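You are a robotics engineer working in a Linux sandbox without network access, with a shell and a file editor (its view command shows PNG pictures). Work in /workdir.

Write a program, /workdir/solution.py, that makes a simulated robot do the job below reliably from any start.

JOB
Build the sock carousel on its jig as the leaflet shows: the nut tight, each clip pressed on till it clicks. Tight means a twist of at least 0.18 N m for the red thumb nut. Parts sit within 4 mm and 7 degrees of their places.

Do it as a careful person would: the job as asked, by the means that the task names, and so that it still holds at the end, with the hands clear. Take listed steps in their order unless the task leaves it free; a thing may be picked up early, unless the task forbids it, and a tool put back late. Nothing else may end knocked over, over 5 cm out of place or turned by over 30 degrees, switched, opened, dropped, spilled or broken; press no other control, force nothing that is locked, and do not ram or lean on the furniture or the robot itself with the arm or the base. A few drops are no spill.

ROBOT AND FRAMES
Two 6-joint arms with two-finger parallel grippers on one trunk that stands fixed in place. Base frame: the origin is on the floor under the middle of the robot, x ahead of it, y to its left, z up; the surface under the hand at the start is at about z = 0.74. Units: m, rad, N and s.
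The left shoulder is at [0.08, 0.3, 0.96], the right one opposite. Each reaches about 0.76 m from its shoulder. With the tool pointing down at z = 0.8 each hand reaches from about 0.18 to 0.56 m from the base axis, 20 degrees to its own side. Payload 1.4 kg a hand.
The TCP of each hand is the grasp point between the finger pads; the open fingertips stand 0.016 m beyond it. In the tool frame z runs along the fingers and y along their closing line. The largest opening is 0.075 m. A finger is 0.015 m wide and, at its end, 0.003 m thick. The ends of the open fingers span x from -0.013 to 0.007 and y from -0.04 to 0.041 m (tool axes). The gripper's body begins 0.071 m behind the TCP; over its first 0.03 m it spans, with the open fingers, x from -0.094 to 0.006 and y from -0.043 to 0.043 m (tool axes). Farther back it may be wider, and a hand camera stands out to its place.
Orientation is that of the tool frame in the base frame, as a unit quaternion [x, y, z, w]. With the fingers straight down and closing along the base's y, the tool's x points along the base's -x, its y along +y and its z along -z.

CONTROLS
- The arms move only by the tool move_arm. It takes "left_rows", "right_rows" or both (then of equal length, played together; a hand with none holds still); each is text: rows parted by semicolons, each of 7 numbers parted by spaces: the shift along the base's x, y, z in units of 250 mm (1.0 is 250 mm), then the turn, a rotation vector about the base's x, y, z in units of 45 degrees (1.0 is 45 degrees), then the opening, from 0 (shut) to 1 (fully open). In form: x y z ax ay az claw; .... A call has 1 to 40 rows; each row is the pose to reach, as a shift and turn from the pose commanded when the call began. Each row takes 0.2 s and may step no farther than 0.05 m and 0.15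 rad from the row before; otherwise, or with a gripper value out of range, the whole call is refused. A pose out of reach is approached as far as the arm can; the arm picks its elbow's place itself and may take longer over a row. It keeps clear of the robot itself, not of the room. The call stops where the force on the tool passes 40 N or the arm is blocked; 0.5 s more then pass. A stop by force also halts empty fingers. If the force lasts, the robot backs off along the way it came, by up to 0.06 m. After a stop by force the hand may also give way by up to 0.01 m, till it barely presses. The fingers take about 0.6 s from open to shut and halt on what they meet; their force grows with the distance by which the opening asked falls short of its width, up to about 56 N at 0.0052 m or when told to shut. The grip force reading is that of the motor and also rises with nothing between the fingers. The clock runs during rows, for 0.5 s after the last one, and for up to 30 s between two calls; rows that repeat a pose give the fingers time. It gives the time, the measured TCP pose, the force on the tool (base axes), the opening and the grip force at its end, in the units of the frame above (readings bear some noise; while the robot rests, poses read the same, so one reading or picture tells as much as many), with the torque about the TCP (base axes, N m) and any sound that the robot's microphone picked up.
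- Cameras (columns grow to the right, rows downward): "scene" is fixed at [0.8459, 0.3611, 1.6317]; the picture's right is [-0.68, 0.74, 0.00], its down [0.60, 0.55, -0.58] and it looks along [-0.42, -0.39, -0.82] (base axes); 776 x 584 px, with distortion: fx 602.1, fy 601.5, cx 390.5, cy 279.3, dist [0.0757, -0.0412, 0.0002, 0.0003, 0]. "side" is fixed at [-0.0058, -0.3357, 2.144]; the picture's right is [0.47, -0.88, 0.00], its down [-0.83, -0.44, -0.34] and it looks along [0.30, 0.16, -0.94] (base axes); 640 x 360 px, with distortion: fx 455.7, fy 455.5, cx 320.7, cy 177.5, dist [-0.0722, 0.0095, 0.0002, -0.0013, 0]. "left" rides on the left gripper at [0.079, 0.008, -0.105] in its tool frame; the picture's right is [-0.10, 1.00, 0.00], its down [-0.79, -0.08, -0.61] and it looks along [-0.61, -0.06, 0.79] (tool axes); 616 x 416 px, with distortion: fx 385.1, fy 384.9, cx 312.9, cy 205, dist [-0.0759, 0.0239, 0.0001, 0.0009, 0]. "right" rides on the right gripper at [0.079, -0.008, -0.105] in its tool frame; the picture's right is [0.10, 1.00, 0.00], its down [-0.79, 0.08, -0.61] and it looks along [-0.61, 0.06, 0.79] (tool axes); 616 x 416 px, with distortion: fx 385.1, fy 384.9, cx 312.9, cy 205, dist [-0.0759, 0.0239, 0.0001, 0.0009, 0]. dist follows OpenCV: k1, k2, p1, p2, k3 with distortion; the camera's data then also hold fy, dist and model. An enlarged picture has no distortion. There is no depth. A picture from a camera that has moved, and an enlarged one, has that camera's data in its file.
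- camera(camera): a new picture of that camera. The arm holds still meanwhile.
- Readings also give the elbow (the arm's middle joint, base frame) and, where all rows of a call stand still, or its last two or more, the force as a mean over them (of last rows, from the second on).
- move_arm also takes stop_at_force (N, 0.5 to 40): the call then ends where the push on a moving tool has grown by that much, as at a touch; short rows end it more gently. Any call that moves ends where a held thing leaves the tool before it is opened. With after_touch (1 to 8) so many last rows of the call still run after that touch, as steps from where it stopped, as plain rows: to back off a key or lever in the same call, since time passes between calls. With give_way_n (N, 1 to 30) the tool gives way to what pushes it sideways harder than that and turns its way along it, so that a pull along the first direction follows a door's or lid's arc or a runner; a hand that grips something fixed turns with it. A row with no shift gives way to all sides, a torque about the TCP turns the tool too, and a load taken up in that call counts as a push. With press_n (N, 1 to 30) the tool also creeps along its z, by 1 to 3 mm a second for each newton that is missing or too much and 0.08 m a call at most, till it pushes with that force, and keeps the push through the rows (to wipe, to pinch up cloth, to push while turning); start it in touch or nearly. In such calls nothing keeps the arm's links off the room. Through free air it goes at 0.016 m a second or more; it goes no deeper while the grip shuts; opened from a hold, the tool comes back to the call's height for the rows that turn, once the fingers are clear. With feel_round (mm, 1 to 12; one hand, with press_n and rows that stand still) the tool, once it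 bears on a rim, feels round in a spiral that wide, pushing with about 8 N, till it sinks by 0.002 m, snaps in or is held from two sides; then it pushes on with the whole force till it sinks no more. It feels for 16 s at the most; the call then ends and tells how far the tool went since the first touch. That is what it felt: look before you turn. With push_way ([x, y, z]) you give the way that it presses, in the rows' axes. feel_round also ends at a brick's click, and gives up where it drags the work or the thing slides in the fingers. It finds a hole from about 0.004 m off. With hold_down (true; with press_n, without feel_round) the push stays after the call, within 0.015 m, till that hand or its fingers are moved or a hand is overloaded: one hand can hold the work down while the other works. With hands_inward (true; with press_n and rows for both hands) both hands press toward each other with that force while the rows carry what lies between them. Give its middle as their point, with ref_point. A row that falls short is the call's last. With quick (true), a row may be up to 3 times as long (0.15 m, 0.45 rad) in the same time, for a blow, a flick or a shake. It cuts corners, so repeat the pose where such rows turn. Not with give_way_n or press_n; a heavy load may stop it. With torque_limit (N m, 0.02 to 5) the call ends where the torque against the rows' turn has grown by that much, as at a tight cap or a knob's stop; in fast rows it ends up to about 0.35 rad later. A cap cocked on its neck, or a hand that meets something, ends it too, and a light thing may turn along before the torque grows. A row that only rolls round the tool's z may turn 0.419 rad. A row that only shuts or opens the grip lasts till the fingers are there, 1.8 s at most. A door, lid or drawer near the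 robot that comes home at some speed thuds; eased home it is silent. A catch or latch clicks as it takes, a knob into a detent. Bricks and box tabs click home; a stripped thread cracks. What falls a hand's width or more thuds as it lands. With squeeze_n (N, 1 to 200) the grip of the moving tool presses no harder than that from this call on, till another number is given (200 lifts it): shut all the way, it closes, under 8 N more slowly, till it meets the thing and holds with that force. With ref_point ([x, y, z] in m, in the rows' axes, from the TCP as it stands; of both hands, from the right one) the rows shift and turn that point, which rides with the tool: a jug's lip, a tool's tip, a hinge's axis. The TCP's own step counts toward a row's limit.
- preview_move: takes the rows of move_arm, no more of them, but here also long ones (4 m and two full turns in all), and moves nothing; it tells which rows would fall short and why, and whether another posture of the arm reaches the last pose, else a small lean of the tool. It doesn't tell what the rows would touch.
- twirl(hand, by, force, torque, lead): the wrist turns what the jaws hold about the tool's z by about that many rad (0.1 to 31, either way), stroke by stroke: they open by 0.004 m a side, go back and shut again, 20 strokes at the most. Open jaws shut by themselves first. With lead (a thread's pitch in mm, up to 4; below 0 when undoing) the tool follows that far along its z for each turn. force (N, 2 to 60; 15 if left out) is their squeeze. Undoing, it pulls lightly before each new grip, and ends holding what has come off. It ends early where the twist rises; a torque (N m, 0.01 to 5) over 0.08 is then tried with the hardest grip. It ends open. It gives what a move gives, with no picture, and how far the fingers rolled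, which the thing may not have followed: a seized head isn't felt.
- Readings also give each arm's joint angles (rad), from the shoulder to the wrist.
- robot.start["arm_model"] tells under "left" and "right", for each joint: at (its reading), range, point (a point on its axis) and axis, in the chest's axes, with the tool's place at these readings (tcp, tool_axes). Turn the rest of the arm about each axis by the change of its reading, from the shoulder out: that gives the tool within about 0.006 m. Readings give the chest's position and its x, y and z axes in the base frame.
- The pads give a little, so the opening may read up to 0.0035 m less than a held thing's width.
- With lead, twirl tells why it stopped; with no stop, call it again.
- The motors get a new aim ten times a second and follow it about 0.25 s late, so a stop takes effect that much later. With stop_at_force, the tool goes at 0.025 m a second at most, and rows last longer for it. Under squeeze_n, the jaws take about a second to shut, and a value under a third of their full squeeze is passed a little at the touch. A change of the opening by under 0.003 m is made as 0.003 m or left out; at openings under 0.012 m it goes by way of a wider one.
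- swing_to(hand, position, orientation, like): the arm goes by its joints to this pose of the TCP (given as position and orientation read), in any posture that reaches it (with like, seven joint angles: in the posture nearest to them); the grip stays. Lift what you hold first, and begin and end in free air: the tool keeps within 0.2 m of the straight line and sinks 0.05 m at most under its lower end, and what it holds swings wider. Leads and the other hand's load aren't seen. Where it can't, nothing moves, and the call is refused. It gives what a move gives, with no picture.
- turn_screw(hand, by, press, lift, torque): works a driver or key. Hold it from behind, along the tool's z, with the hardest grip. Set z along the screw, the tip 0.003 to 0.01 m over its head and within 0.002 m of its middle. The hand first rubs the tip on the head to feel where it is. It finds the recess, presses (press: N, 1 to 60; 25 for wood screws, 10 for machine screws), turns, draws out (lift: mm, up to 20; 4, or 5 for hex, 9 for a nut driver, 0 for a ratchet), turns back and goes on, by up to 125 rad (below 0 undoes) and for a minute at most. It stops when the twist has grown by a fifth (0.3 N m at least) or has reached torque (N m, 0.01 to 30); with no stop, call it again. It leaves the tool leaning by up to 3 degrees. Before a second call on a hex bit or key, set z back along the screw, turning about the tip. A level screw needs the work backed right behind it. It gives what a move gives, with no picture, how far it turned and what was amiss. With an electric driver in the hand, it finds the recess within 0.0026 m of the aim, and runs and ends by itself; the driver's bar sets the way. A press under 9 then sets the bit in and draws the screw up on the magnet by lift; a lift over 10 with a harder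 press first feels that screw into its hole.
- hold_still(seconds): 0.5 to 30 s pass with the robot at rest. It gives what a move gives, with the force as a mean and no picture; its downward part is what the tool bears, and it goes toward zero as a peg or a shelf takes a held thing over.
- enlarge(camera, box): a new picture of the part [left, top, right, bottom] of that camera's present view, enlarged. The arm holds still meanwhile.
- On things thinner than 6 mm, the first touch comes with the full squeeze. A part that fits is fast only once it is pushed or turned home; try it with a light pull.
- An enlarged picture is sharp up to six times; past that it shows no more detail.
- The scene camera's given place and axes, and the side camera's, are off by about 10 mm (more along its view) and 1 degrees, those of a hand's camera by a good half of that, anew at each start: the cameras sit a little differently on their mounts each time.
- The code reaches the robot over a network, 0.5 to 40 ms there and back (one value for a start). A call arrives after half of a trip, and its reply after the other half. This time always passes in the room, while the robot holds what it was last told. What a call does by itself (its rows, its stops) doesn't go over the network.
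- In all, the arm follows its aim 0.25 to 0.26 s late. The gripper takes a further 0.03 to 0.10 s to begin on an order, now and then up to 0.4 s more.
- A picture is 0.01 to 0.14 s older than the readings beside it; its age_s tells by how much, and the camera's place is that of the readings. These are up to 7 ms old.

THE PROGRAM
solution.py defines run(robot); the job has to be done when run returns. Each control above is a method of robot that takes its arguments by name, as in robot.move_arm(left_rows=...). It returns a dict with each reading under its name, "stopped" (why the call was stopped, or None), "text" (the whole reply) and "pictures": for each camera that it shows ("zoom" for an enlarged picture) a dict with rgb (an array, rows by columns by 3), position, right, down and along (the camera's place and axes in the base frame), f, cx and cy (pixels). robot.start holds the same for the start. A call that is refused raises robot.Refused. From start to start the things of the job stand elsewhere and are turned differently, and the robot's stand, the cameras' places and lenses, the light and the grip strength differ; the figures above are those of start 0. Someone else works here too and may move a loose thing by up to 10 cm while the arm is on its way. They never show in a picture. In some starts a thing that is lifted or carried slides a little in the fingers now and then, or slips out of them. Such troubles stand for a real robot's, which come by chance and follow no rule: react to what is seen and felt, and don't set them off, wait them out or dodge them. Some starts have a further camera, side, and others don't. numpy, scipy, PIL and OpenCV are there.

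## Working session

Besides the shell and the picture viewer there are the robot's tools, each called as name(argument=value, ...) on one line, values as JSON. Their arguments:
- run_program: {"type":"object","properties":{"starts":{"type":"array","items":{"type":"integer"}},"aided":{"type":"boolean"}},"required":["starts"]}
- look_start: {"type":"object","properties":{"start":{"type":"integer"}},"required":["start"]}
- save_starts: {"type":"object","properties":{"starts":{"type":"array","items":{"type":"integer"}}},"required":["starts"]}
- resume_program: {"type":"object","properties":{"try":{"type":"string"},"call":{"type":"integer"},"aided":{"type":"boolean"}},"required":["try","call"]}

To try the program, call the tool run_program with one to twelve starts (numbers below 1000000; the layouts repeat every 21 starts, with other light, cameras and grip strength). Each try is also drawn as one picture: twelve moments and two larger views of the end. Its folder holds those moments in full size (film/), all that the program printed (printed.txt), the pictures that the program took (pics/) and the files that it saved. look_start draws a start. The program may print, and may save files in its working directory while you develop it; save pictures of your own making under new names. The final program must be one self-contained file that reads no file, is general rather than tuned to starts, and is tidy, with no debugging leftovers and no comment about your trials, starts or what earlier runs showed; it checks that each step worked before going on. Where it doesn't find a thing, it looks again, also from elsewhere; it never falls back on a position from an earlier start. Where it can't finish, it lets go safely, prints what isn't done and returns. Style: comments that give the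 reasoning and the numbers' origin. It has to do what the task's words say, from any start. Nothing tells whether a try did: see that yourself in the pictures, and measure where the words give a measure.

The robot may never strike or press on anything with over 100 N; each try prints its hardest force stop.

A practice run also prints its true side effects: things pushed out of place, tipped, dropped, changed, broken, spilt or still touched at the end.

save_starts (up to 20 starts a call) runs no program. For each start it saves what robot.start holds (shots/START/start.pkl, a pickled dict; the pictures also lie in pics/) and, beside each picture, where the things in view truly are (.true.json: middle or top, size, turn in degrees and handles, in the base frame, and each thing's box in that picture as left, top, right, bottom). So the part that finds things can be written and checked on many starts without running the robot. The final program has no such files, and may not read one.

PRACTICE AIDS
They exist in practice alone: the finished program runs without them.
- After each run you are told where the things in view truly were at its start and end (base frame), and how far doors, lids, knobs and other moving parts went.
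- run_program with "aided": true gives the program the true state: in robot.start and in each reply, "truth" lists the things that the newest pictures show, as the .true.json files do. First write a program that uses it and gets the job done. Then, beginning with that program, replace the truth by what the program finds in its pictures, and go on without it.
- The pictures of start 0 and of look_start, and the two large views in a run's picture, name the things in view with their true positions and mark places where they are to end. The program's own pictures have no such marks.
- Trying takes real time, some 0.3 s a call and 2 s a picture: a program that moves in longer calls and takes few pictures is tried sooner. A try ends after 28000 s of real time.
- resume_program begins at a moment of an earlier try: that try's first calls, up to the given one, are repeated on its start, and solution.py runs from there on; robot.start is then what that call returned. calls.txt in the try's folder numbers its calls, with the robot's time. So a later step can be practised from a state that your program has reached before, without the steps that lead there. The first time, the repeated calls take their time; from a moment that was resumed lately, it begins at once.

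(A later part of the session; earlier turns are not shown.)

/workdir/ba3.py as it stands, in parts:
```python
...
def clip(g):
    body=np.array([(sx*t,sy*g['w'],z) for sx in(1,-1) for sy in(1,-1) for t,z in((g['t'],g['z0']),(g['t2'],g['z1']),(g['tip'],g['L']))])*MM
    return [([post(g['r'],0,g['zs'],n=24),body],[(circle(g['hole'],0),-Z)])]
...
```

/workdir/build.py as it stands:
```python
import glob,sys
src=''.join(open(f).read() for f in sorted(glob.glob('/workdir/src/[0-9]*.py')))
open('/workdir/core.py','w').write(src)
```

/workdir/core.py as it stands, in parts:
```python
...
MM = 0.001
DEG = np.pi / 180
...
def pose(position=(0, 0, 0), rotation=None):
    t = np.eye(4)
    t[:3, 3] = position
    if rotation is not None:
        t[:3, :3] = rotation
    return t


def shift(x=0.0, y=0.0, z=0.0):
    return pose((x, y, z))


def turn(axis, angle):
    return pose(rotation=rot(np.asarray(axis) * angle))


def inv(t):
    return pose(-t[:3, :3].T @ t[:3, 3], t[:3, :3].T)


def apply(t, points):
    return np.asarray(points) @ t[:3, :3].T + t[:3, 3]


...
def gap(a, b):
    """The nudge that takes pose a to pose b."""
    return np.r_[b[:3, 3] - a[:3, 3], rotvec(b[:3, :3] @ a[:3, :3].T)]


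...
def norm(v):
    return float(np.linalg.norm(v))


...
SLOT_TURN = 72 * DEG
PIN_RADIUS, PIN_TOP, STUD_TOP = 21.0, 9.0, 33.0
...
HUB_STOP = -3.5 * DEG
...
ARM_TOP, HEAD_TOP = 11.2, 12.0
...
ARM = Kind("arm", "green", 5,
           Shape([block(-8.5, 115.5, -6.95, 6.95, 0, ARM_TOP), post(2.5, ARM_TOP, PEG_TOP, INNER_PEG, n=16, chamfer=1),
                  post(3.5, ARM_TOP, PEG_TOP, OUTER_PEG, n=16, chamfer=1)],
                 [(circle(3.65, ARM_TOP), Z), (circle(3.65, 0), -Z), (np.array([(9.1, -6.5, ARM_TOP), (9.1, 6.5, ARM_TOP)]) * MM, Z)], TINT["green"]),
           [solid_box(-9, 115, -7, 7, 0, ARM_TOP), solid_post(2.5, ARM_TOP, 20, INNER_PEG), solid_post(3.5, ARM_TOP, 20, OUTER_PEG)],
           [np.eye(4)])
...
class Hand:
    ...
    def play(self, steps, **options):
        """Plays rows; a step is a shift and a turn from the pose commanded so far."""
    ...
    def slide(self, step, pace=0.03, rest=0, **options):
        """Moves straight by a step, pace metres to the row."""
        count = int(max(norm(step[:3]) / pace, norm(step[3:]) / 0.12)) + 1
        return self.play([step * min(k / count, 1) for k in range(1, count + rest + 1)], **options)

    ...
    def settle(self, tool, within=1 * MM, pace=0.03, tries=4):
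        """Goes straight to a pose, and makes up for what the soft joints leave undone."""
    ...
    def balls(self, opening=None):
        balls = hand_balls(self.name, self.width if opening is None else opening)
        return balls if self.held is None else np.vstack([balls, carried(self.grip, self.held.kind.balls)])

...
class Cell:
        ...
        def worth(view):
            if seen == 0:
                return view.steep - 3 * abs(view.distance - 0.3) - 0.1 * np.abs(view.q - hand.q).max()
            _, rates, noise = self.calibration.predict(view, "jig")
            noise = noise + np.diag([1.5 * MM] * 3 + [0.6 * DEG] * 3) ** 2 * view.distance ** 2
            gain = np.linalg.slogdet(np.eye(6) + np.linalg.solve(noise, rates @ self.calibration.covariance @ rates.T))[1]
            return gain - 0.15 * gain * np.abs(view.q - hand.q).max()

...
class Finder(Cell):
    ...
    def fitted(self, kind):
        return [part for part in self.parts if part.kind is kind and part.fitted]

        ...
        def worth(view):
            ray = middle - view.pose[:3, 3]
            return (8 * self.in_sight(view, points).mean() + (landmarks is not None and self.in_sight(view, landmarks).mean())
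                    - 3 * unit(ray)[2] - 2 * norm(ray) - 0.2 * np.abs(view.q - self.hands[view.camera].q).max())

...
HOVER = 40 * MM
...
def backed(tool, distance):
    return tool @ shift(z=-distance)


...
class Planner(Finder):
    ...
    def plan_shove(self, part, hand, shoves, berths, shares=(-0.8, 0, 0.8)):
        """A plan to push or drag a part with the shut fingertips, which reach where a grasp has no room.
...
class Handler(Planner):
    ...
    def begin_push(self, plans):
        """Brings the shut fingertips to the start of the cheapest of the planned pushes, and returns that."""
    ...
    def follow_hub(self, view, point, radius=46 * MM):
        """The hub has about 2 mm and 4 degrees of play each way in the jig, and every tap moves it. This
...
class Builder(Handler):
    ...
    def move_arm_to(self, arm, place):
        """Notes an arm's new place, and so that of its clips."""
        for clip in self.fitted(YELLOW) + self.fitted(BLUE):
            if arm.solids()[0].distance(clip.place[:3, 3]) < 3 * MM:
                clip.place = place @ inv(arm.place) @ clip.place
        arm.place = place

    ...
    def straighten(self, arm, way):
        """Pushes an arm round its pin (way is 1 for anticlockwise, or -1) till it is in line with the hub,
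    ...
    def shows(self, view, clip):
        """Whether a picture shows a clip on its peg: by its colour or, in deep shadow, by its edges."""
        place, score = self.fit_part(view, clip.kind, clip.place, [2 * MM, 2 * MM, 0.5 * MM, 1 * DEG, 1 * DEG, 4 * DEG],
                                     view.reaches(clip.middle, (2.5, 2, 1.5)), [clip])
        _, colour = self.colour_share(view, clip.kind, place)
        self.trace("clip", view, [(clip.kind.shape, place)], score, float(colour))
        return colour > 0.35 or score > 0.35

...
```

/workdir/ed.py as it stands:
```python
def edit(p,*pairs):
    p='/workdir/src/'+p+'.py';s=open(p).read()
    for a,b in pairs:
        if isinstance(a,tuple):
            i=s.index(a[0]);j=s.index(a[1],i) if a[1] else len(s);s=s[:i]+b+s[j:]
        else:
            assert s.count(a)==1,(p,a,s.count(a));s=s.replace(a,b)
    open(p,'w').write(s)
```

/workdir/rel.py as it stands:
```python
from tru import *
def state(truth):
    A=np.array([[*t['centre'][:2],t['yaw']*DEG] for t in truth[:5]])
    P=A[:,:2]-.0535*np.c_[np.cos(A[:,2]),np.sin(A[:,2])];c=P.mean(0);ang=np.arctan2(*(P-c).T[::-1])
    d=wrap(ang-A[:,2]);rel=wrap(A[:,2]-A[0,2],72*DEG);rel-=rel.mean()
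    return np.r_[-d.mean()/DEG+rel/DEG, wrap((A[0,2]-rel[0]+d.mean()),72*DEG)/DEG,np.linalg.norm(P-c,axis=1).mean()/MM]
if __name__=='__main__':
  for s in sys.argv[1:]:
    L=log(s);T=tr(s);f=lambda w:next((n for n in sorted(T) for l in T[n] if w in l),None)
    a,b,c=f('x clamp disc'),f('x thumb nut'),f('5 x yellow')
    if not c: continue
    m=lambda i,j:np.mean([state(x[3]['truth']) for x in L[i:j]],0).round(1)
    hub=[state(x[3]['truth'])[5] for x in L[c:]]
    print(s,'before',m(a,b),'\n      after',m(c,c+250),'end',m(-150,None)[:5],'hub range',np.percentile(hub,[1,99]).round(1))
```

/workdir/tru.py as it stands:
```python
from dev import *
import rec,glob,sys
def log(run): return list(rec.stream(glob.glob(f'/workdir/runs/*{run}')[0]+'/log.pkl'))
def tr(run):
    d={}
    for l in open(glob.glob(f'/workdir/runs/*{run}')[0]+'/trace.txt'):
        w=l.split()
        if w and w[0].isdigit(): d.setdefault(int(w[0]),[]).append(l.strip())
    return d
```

View /workdir/v/a.png

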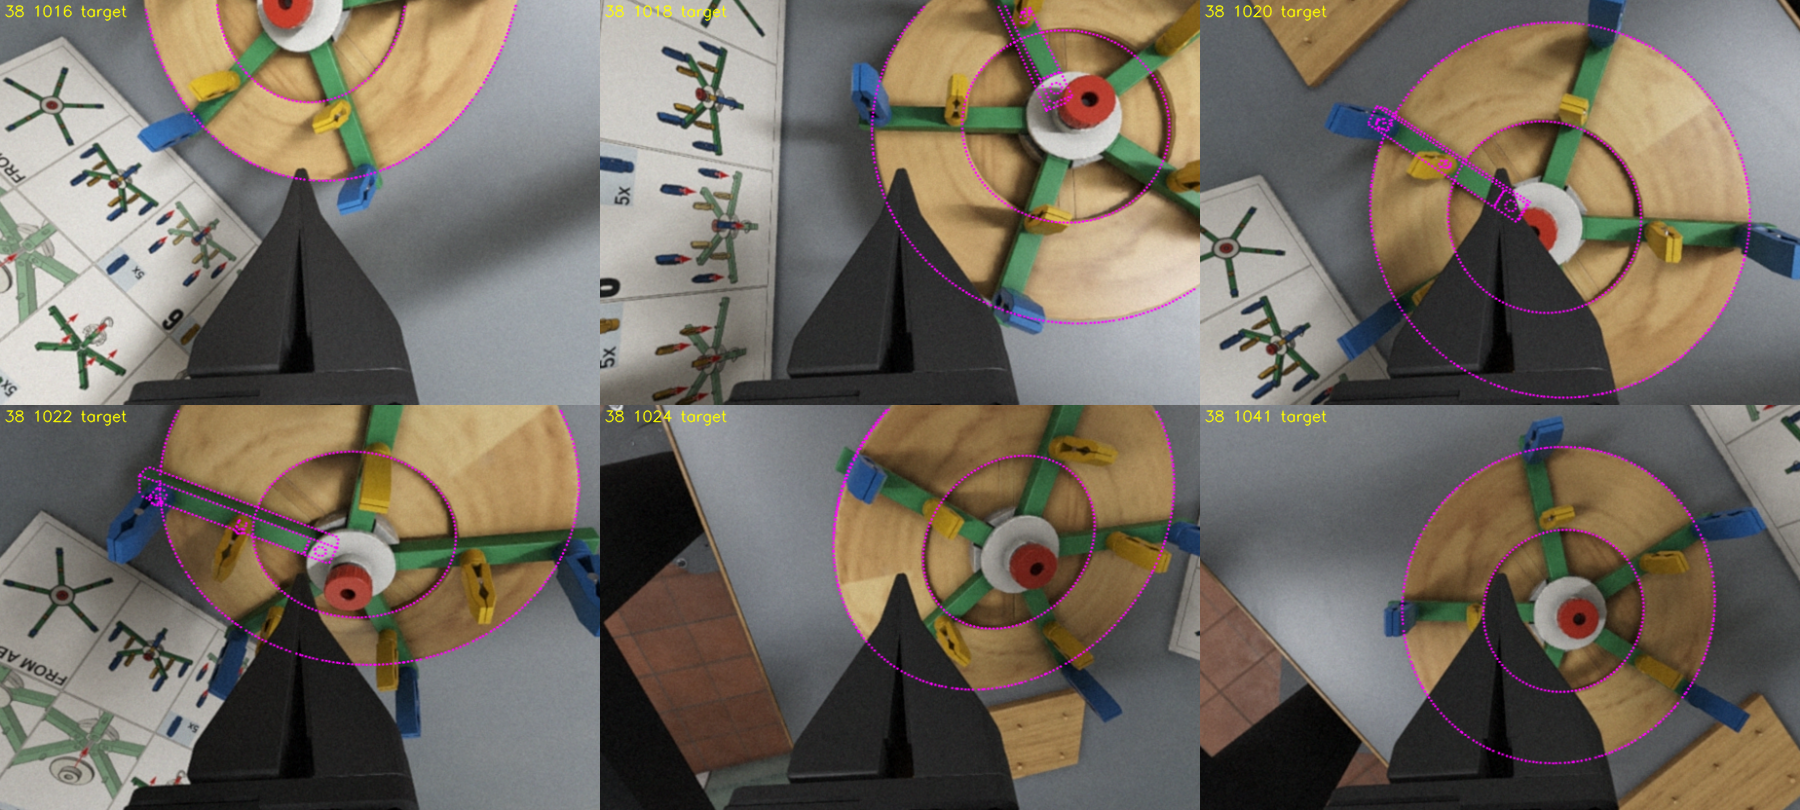

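```bash
cd /workdir && python - <<'EOF'
from ed import edit
edit('90_build',
('''        view.pose = pose(-self.follow_hub(view, self.hub[:3, 3], 10 * MM * self.tight)[1]) @ view.pose
''','''        # Once the nut is tight, it and the disc also show where the hub is.
        view.pose = pose(-self.follow_hub(view, apply(self.hub, 25 * MM * Z), 10 * MM * self.tight)[1]) @ view.pose
'''),
(('''    def straighten(self, arm, way):''','''    def shows('''),
'''    def straighten(self, arm, way, overrun):
        """Pushes an arm round its pin (way is 1 for anticlockwise, or -1) till it is in line with the hub,
        which first gives way to the end of its play. overrun is the angle that is allowed for all else that gives."""
        across = way * arm.place[:3, 1]
        slot = min((self.jig @ turn(Z, k * SLOT_TURN - way * HUB_STOP) @ shift(PIN_RADIUS * MM) for k in range(5)),
                   key=lambda slot: norm(slot[:3, 3] - arm.place[:3, 3]))
        # The longest lever is between the two clips, 0.4 of the way from the arm's middle to its end.
        hand = self.begin_push(self.plan_shove(arm, hand, np.array([[*across, 3 * MM, 0]]), (12 * MM, 20 * MM), (-0.3, 0.4, 0.5))
                               for hand in self.hands.values()).hand
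        start, idle, total, lag = hand.tool, hand.force, np.zeros(6), 0.0
        # Sideways, the hand stays 3 mm behind its command for each newton.
        while lag < 50 * MM and (idle - hand.force) @ across < 18:
            tips = apply(inv(slot @ turn(Z, way * overrun)) @ hand.tool, hand.balls()[:, :3])
            tips = tips[tips[:, 2] < ARM_TOP * MM]
            # Fingertips that ride up would slip over the bar.
            left = -ARM.high[1] - (way * tips[:, 1]).max() if (tips[:, 2] < 7.5 * MM).any() else 0.0
            self.trace("swing", None, left / MM, lag / MM, tips.min(axis=0, initial=1) / MM, hand.force)
            if left < 0.5 * MM:
                break
            step = 0.7 * gap(hand.tool, start)
            step[:3] += across * (np.clip(left, 2 * MM, 7 * MM) - step[:3] @ across)
            hand.slide(step, 4 * MM)
            total += step
            lag = (total - gap(start, hand.tool))[:3] @ across
        self.move_arm_to(arm, slot)
        hand.slide(gap(start, hand.tool) - total - np.r_[across * 8 * MM, 0, 0, 0], 0.01)
        hand.settle(backed(hand.tool, HOVER), 5 * MM, 0.015, 2)

'''),
('''        for pushes_left in range(4, -1, -1):
''','''        overruns = {}
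        for pushes_left in range(5, -1, -1):
'''),
('''            with contextlib.suppress(Trouble):
                self.straighten(self.fitted(ARM)[k], -np.sign(angles[k]))
''','''            # Where a push has fallen short, the next one goes that much farther.
            push = k, -np.sign(angles[k])
            overruns[push] = overruns[push] + 0.8 * abs(angles[k]) if push in overruns else 1 * DEG
            with contextlib.suppress(Trouble):
                self.straighten(self.fitted(ARM)[k], push[1], overruns[push])
'''))
EOF
python build.py && python -c "import core"
```

```text
(no output)
```

resume_program(try="029_start38", call=1013, aided=true)

```text
start 38: the program ran to its end; ended at 1722 s after 186 calls; force stops 0; side effects: none; picture: runs/032_start38/film.png
truly, at the start (base frame, m): carousel arm middle [0.415, 0.261, 0.75], turned 15.0 degrees; carousel arm middle [0.562, 0.234, 0.75], turned 167.0 degrees; carousel arm middle [0.588, 0.159, 0.75], turned -18.0 degrees; carousel arm middle [0.322, 0.144, 0.75], turned -138.0 degrees; carousel arm middle [0.464, 0.541, 0.75], turned 177.0 degrees; clamp disc middle [0.475, 0.392, 0.746], turned -28.0 degrees; red thumb nut middle [0.3, 0.346, 0.748], turned -165.0 degrees; yellow sock clip middle [0.318, 0.027, 0.746], turned 120.0 degrees; yellow sock clip middle [0.641, -0.111, 0.746], turned 63.0 degrees; yellow sock clip middle [0.379, -0.382, 0.746], turned -52.0 degrees; yellow sock clip middle [0.539, -0.151, 0.746], turned -47.0 degrees; yellow sock clip middle [0.529, -0.411, 0.746], turned -55.0 degrees; blue sock clip middle [0.601, -0.258, 0.755], turned 3.0 degrees; blue sock clip middle [0.463, -0.202, 0.748], turned 31.0 degrees; blue sock clip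 middle [0.451, -0.288, 0.76], turned -22.0 degrees; blue sock clip middle [0.266, -0.27, 0.748], turned 98.0 degrees
truly, at the end (base frame, m): carousel arm middle [0.539, 0.003, 0.83], turned 0.0 degrees; carousel arm middle [0.407, -0.045, 0.83], turned -141.0 degrees; carousel arm middle [0.493, -0.067, 0.83], turned -67.0 degrees; carousel arm middle [0.485, 0.072, 0.83], turned 74.0 degrees; carousel arm middle [0.403, 0.042, 0.83], turned 147.0 degrees; clamp disc middle [0.465, 0.002, 0.838], turned -53.0 degrees; red thumb nut middle [0.464, 0.002, 0.852], turned 74.0 degrees; yellow sock clip middle [0.404, 0.041, 0.856], turned 147.0 degrees; yellow sock clip middle [0.484, 0.07, 0.856], turned -105.0 degrees; yellow sock clip middle [0.492, -0.065, 0.856], turned -68.0 degrees; yellow sock clip middle [0.408, -0.044, 0.856], turned -140.0 degrees; yellow sock clip middle [0.536, 0.003, 0.856], turned 178.0 degrees; blue sock clip middle [0.586, 0.003, 0.86], turned 3.0 degrees; blue sock clip middle [0.37, -0.075, 0.86], turned 39.0 degrees; blue sock clip middle [0.512, -0.111, 0.86], turned -67.0 degrees; blue sock clip middle [0.498, 0.118, 0.86], turned 75.0 degrees
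[5, 1, 1, 5, 5] 1199 calls, wall 451 cpu 86 []
```

```bash
cd /workdir && grep -v " target \| clip " runs/032_start38/trace.txt | cut -c1-170 | head -150; cat > ak.py <<'EOF'
from rel import *
for r in sys.argv[1:]:
  L=log(r);T=tr(r)
  for n,_,_,o in L:
    if any('askew' in l for l in T.get(n,[])) : print(r,n,state(o['truth']).round(1),[t['yaw'] for t in o['truth'][:7]],[l for l in T[n] if 'askew' in l][0][10:])
EOF
python ak.py 032_start38
```

```text
1013 step check the arms and clips sim 0 wall 0 cpu 0
1016 arm [ 0.1  0.7 -4.7]
1018 arm [-0.  -0.6 -4.3]
1020 arm [ 0.1 -0.6 -0.9]
1022 arm [-0.   0.9  3.7]
1024 arm [-0.1 -1.  -2.2]
1024 askew [-2.5 -2.2  1.3  5.9  0. ] [-0.8  1.8 -0.8]
1024 shove left False 0.606 [509.6 -36.6 839.1] [-2.5 -1.1 -0. ] [-0.  -0.6 -0.8]
1029 swing 16.046 0.0 [19.9 23.   1.2] [-6.5  3.1 -0.5]
1030 swing 7.394 2.557 [11.4 14.3 -5.1] [ 6.7 -3.5 -1.2]
1031 swing 5.383 5.313 [20.  12.3 -0.2] [ 3.7 -2.1 -0.1]
1032 swing 5.239 8.29 [21.6 12.2  1.6] [ 6.6 -3.   0. ]
1033 swing 4.603 12.768 [21.9 11.6  1.5] [ 3.2 -0.2  0.3]
1034 swing 3.34 16.097 [24.1 10.3  3.4] [ 0.5  1.2 -1.3]
1035 swing 2.922 19.043 [24.1  9.9  2.9] [1.9 2.  1.1]
1036 swing 4.763 21.822 [24.1 11.7  3.5] [ 5.2 -1.2 -0.7]
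1037 swing 2.224 25.895 [25.   9.2  3.2] [ 8.  -1.2  0.6]
1038 swing 2.2 28.108 [25.1  9.2  3. ] [3.1 1.6 0.4]
1039 swing 1.933 30.034 [25.2  8.9  3. ] [ 2.3  1.8 -0.7]
1040 swing 1.594 31.698 [25.4  8.5  3.1] [3.8 1.  1.3]
1041 swing 1.056 33.16 [25.8  8.   3.1] [4.3 1.  0.2]
1042 swing -0.156 33.989 [24.2  6.8  2.1] [0.  3.9 1.4]
1046 arm [ 0.1 -2.  -5.5]
1046 arm [-0.2 -1.3 -5.7]
1051 arm [-0.2 -0.9 -2. ]
1053 arm [-0.4  0.3  1.9]
1056 arm [ 0.2 -1.7 -2.5]
1056 askew [-3.  -3.2  0.5  4.4  0. ] [-0.3  0.1 -3.4]
1056 shove left False 0.555 [505.9 -44.4 839.3] [-1.7 -0.6 -0. ] [ 0.2 -0.6 -0.8]
1061 swing 17.369 0.0 [27.  24.3  2.3] [-6.2  3.8  0.1]
1062 swing 9.6 0.366 [22.8 16.5 -2.6] [ 7.2 -3.9  0. ]
1063 swing 3.944 1.729 [23.  10.9 -1.7] [ 6.9 -4.  -1.3]
1064 swing 3.252 4.982 [26.1 10.2 -0.3] [ 2.8 -1.4 -1.1]
1065 swing 3.082 7.465 [25.9 10.   1.7] [-4.7  3.1 -0.9]
1066 swing 3.391 10.102 [28.6 10.3  2.5] [ 2.4 -0.6 -1.2]
1067 swing 2.82 12.939 [28.5  9.8  2.4] [-0.7  2.2 -1.7]
1068 swing 2.726 15.657 [28.5  9.7  3. ] [ 3.5  1.  -1.4]
1069 swing 3.387 18.384 [30.8 10.3  4.2] [ 1.4  1.7 -1. ]
1070 swing 2.833 21.199 [30.9  9.8  4. ] [4.2 0.9 0.3]
1071 swing 1.684 23.524 [28.9  8.6  3.5] [-1.7  3.2 -0.4]
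1072 swing 2.061 25.191 [31.5  9.   4.3] [ 5.8  0.7 -0.4]
1073 swing 1.035 26.874 [31.3  8.   3.9] [ 2.9  2.  -0.7]
1074 swing 0.894 28.695 [31.7  7.8  4. ] [2.3 2.8 0.8]
1075 swing 0.819 30.611 [31.8  7.8  3.8] [0.1 4.9 1. ]
1076 swing 1.396 32.546 [32.   8.3  4.2] [3.5 1.5 0.4]
1077 swing 0.148 33.864 [32.2  7.1  3.9] [7.2 1.  2.3]
1081 arm [-0.2 -0.9 -4.1]
1081 arm [-0.  -0.2 -3.3]
1081 arm [-0.2  1.1  1.1]
1081 arm [-0.   0.4  2. ]
1083 arm [-0.  -0.2  0. ]
1083 askew [-4.1 -3.3  1.   2.   0. ] [ 0.  -0.4 -3.5]
1083 shove right False 0.605 [510.9  37.4 839.2] [-2.7  1.3 -0. ] [-0.   0.6 -0.8]
1091 swing 17.606 0.0 [ 19.6 -40.3   0.7] [-1.7  0.2 -0.5]
1092 swing 8.398 1.269 [ 19.  -36.3  -2.7] [-1.9 -2.6  1.2]
1093 swing 5.376 3.223 [ 23.3 -30.7  -1. ] [ 2.9 -0.4  0.1]
1094 swing 2.317 5.534 [ 23.1 -27.6   0. ] [-2.7 -2.6  0.7]
1095 swing 2.319 7.843 [ 23.1 -27.    0.3] [ 1.8 -0.3 -0.6]
1096 swing 3.579 9.517 [ 22.8 -26.2   1.4] [ 8.1  3.1 -0.2]
1097 swing 3.063 12.648 [ 22.2 -25.7   1.5] [-3.8 -3.8 -1.2]
1098 swing 2.527 15.234 [ 22.1 -25.2   2. ] [ 1.1 -1.4 -0.7]
1099 swing 1.905 17.118 [ 24.1 -24.5   2.1] [ 1.2 -2.5 -0.3]
1100 swing 1.761 18.946 [ 24.3 -23.8   2.6] [ 3.2 -0.4  0.3]
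1101 swing 1.526 20.721 [ 24.4 -23.6   2.5] [ 0.5 -3.3  1.1]
1102 swing 1.491 22.598 [ 24.7 -23.5   2.9] [5.1 0.6 1.4]
1103 swing 0.534 23.653 [ 25.1 -22.6   2.4] [ 1.7 -1.6  0.8]
1104 swing 0.59 25.65 [ 25.2 -22.6   2.7] [8.5 1.3 0.7]
1105 swing 0.577 27.672 [ 25.1 -22.6   2.4] [6.2 0.7 0.2]
1106 swing 0.405 29.484 [ 25.3 -22.4   2.4] [ 5.5 -2.4  0.6]
1114 arm [0.1 1.5 4.4]
1116 arm [0.3 1.4 3.6]
1120 arm [-0.   2.6  6.9]
1124 arm [-0.   2.3  8.9]
1124 arm [-0.2  1.5  6.5]
1124 askew [-2.1 -2.9  0.4  2.4  0. ] [0.2 0.1 2.9]
1124 shove right False 0.0 [560.  -26.8 839.5] [-0.   1.7  0. ] [ 0.4  0.4 -0.8]
1129 swing 18.569 0.0 [ 66.9 -37.8   3.3] [-3.6 -1.8  0. ]
1130 swing 10.711 -1.336 [ 70.2 -28.2   4.8] [-2.2 -1.4  0.1]
1131 swing 6.644 1.754 [ 69.3 -25.8   1.8] [-3.1 -3.   0.3]
1132 swing 6.173 7.836 [ 69.1 -25.3   2. ] [-4.8 -3.9 -0.2]
1133 swing 5.013 12.796 [ 69.6 -24.1   1.7] [-2.9 -3.9  0. ]
1134 swing 4.478 17.301 [ 69.3 -23.6   1.9] [ 0.9 -3.   0.8]
1135 swing 3.965 21.266 [ 68.1 -24.4   0.8] [-2.2 -4.9  2.1]
1136 swing 3.487 24.76 [ 68.1 -23.9   0.9] [-0.9 -5.   2.2]
1137 swing 2.759 27.568 [ 68.2 -23.2   0.9] [-3.8 -7.1  0.8]
1138 swing 2.634 30.196 [ 68.3 -23.1   1.1] [-3.6 -6.4  0.8]
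1139 swing 1.847 32.09 [ 69.4 -21.    1.9] [ 5.6 -2.2  1.5]
1140 swing 0.803 33.165 [ 69.1 -21.3   1.5] [ 2.3 -4.3  1.6]
1141 swing 0.403 34.79 [ 69.1 -21.    1.5] [ 2.  -4.6  1.1]
1147 arm [-0.1  0.  -2.7]
1149 arm [-0.4 -0.  -2.5]
1154 arm [-0.  -0.2  0.5]
1156 arm [0.  0.2 3. ]
1158 arm [ 0.1 -0.5  0.4]
1158 askew [-3.2 -2.9  0.1  2.5  0. ] [-0.1  2.   3. ]
1158 shove right False 0.567 [506.9  45.7 839. ] [-2.5  0.8 -0. ] [ 0.2  0.7 -0.7]
1162 swing 16.331 0.0 [ 29.4 -34.7   2.6] [-1.9 -1.7  0. ]
1163 swing 13.153 4.058 [ 29.9 -33.1   0.8] [2.2 1.  0.1]
1164 swing 3.597 2.333 [ 25.2 -24.4  -1. ] [ 5.6  2.7 -0.9]
1165 swing 1.645 3.469 [ 28.5 -21.7   0.9] [ 3.   1.  -0.1]
1166 swing 1.409 5.155 [ 28.7 -20.3   2. ] [ 7.   3.4 -1.5]
1167 swing 1.21 6.977 [ 28.5 -20.1   1.6] [ 2.8  0.7 -1.8]
1168 swing 1.001 8.717 [ 28.6 -20.    1.7] [ 3.3 -0.3 -1.2]
1169 swing 0.749 10.501 [ 28.4 -19.7   1.5] [-3.  -2.4 -2. ]
1170 swing 1.048 12.233 [ 30.3 -19.3   2.7] [ 2.7 -1.1 -1.9]
1171 swing 0.83 14.003 [ 30.4 -19.1   3.1] [ 4.9  1.5 -1. ]
1172 swing 0.658 15.796 [ 30.7 -19.    2.6] [ 2.5 -1.7  1.1]
1173 swing 0.517 17.639 [ 30.9 -18.8   3. ] [ 1.6 -1.  -2. ]
1174 swing 0.224 19.351 [ 30.8 -18.5   3.4] [3.6 0.4 0. ]
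1180 arm [-0.1 -0.8 -1.5]
1182 arm [ 0.1 -0.5 -3.8]
1182 arm [-0.1 -0.2  0.1]
1184 arm [-0.  -0.4  1.8]
1184 arm [-0.1 -0.4 -0.6]
1184 askew [-0.9 -3.2  0.7  2.4  0. ] [0.4 1.8 2.8]
032_start38 1024 [-2.8  0.2  5.2 -3.8  0.2 -0.2 20.7] [-3.0, -144.0, -67.0, 68.0, 144.0, -56.0, 71.0]  [-2.5 -2.2  1.3  5.9  0. ] [-0.8  1.8 -0.8]
032_start38 1056 [-2.2  0.8  4.8 -2.2  0.8 -3.8 20.6] [-6.0, -147.0, -71.0, 66.0, 141.0, -59.0, 68.0]  [-3.  -3.2  0.5  4.4  0. ] [-0.3  0.1 -3.4]
032_start38 1083 [-1.5  1.5  3.5 -1.5  1.5 -4.5 20.6] [-6.0, -147.0, -73.0, 66.0, 141.0, -59.0, 68.0]  [-4.1 -3.3  1.   2.   0. ] [ 0.  -0.4 -3.5]
032_start38 1124 [-2.9  0.1  2.1 -1.9  0.1  2.9 20.8] [0.0, -141.0, -67.0, 73.0, 147.0, -53.0, 74.0]  [-2.1 -2.9  0.4  2.4  0. ] [0.2 0.1 2.9]
032_start38 1158 [-3.2 -0.2  1.8 -2.2 -0.2  3.2 20.5] [0.0, -141.0, -67.0, 73.0, 147.0, -53.0, 74.0]  [-3.2 -2.9  0.1  2.5  0. ] [-0.1  2.   3. ]
032_start38 1184 [-2.7  0.3  2.3 -0.7  0.3  2.7 20.5] [0.0, -141.0, -67.0, 74.0, 147.0, -53.0, 74.0]  [-0.9 -3.2  0.7  2.4  0. ] [0.4 1.8 2.8]
```

```bash
cd /workdir && python - <<'EOF'
from ed import edit
edit('90_build',
('''        while lag < 50 * MM and''','''        while lag < 60 * MM and'''),
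('''abs(angles[k]) < 2.5 * DEG''','''abs(angles[k]) < 3 * DEG'''),
('''            # Where a push has fallen short, the next one goes that much farther.
''','''            # Hub and hand give by about 3 degrees' worth. Where a push has fallen short, the next one goes that much farther.
'''),
('''overruns[push] + 0.8 * abs(angles[k]) if push in overruns else 1 * DEG''','''overruns[push] + 0.8 * abs(angles[k]) if push in overruns else 3 * DEG'''))
EOF
python build.py && cp full.py solution.py && cat solution.py
OMP_NUM_THREADS=1 timeout 300 python sim.py 3 2>&1 | tail -5
```

```text
import sys,os
os.environ['OMP_NUM_THREADS']='1'
sys.path.insert(0,'/workdir')
from dev import *
def run(robot):
    dev_run(robot)
                ~~~~~~^^^^^^^^^^^^^
  File "/workdir/sim.py", line 21, in <genexpr>
    p=c.loose(kind)[0];t=time.time();sh=cheapest((c.plan_shove(p,h,d) for d in (False,True) for h in c.hands.values()),-.5)
                                                  ~~~~~~~~~~~~^^^^^^^
TypeError: Planner.plan_shove() missing 1 required positional argument: 'berths'
```

```bash
cd /workdir && sed -i 's/c.plan_shove(p,h,d) for d in (False,True)/c.plan_shove(p,h,np.array(list(c.shoves(p))),d) for d in ((.008,.035),(0,0))/' sim.py && cat sim.py && OMP_NUM_THREADS=1 timeout 500 python sim.py 3 18 2>&1 | tail -12 | cut -c1-600
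```

```text
# offline planning test on true layouts
from dev import *
import rec,sys,time
Cell.trace=lambda *a:None
def scene(s):
    c=rec.relink(pickle.load(open('/workdir/scenes.pkl','rb'))[s]);c.last_laid=None;return c
def desc(p):
    g=p.grasp;r=f"[{g.swivel/DEG:.0f},{g.tilt/DEG:.0f}]" if g.swivel or g.tilt else '[end]' if g.width>.04 else '[peg]' if g.width<.006 else ''
    return f"{p.hand.name[0]}{p.cost:.1f}{r}"+('' if p.final else '>')
def fit_all(c,kind):
    for p in c.loose(kind):
        p.place=c.vacant(ARM,c.slots())[0] if kind is ARM else c.vacant(kind,c.pegs(kind))[0] if kind in CLIPS else c.on_stud(12 if kind is DISC else 24)[0];p.fitted=True
def simulate(c,s):
    out=[];t0=time.time();bad=0
    for kind in KINDS:
        o=[];n=0
        while c.loose(kind) and n<22:
            n+=1
            plan=(c.choose_arm() if kind is ARM else c.choose_clip(kind) if kind in CLIPS else c.plan_for(c.loose(kind)[0],c.on_stud(HEAD_TOP if kind is DISC else STUD_TOP))) or c.make_room(kind)
            if plan is None:
                p=c.loose(kind)[0];t=time.time();sh=cheapest((c.plan_shove(p,h,np.array(list(c.shoves(p))),d) for d in ((.008,.035),(0,0)) for h in c.hands.values()),-.5)
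                if sh is None: break
                o.append(f"[shove {sh.hand.name[0]} {sh.drag} {p.middle[:2].round(3)} by {(sh.shift[:2]/MM).round()} at {(sh.path[2][:2,3]/MM).round()} z{sh.path[1][:3,2].round(2)} {time.time()-t:.0f}s]");p.place=pose(sh.shift*.8)@p.place;continue
            o.append(('' if plan.part.kind is kind else 'N')+desc(plan));plan.part.place=plan.goal;plan.part.fitted=plan.final;c.last_laid=plan.part
            if kind is NUT and plan.final: plan.part.place=shift(z=-.009)@plan.goal;h,g,st=c.choose_stroke(plan.part.place);o.append(f'[{plan.grasp.lean/DEG:.0f} turn {h.name[0]} {st/DEG:.0f} lean {np.arccos(-g[2,2])/DEG:.0f}]')
        for p in c.loose(kind): o.append(f"FAIL({p.middle[0]:.3f},{p.middle[1]:.3f},{p.middle[2]:.3f} {heading(p.place[:3,:3]@kind.length)/DEG:.0f})");bad+=1
        fit_all(c,kind);out.append(kind.name[:1]+' '+' '.join(x for x in o if '[' in x or 'N' in x or 'F' in x or float(x[1:4])>1.2)+f' ({n})')
    print(s,f'bad {bad} {time.time()-t0:.0f}s',' | '.join(out),flush=True)
if __name__=='__main__':
    for s in map(int,sys.argv[1:]): simulate(scene(s),s)
3 bad 0 131s a l0.7[peg]> [shove l True [0.63  0.099] by [-9. 49.] at [625. 105.] z[ 0.39 -0.31 -0.87] 19s] l1.1[peg]> (8) | c  (1) | t [-18 turn l 170 lean 12] (2) | y r1.1[end]> (14) | b r0.7[0,8]> r0.7[15,8]> (12)
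18 bad 0 141s a  (5) | c  (1) | t [0 turn r 200 lean 0] (2) | y r1.3[0,16]> [shove r False [ 0.175 -0.397] by [ 6. 34.] at [ 173. -455.] z[-0.5   0.17 -0.85] 8s] [shove r False [ 0.18 -0.37] by [-8. 43.] at [ 193. -408.] z[-0.44  0.41 -0.8 ] 16s] [shove r False [ 0.174 -0.336] by [ 9. 49.] at [ 176. -383.] z[-0.63  0.37 -0.68] 8s] r1.6[0,24]> (17) | b r0.7[15,16]> [shove r True [ 0.18  -0.132] by [  6. -34.] at [ 204. -150.] z[-0.22  0.68 -0.7 ] 19s] [shove r True [ 0.185 -0.159] by [ 37. -31.] at [ 200. -173.] z[-0.31  0.6  -0.73] 19s] r1.7[-45,0]> (14)
```

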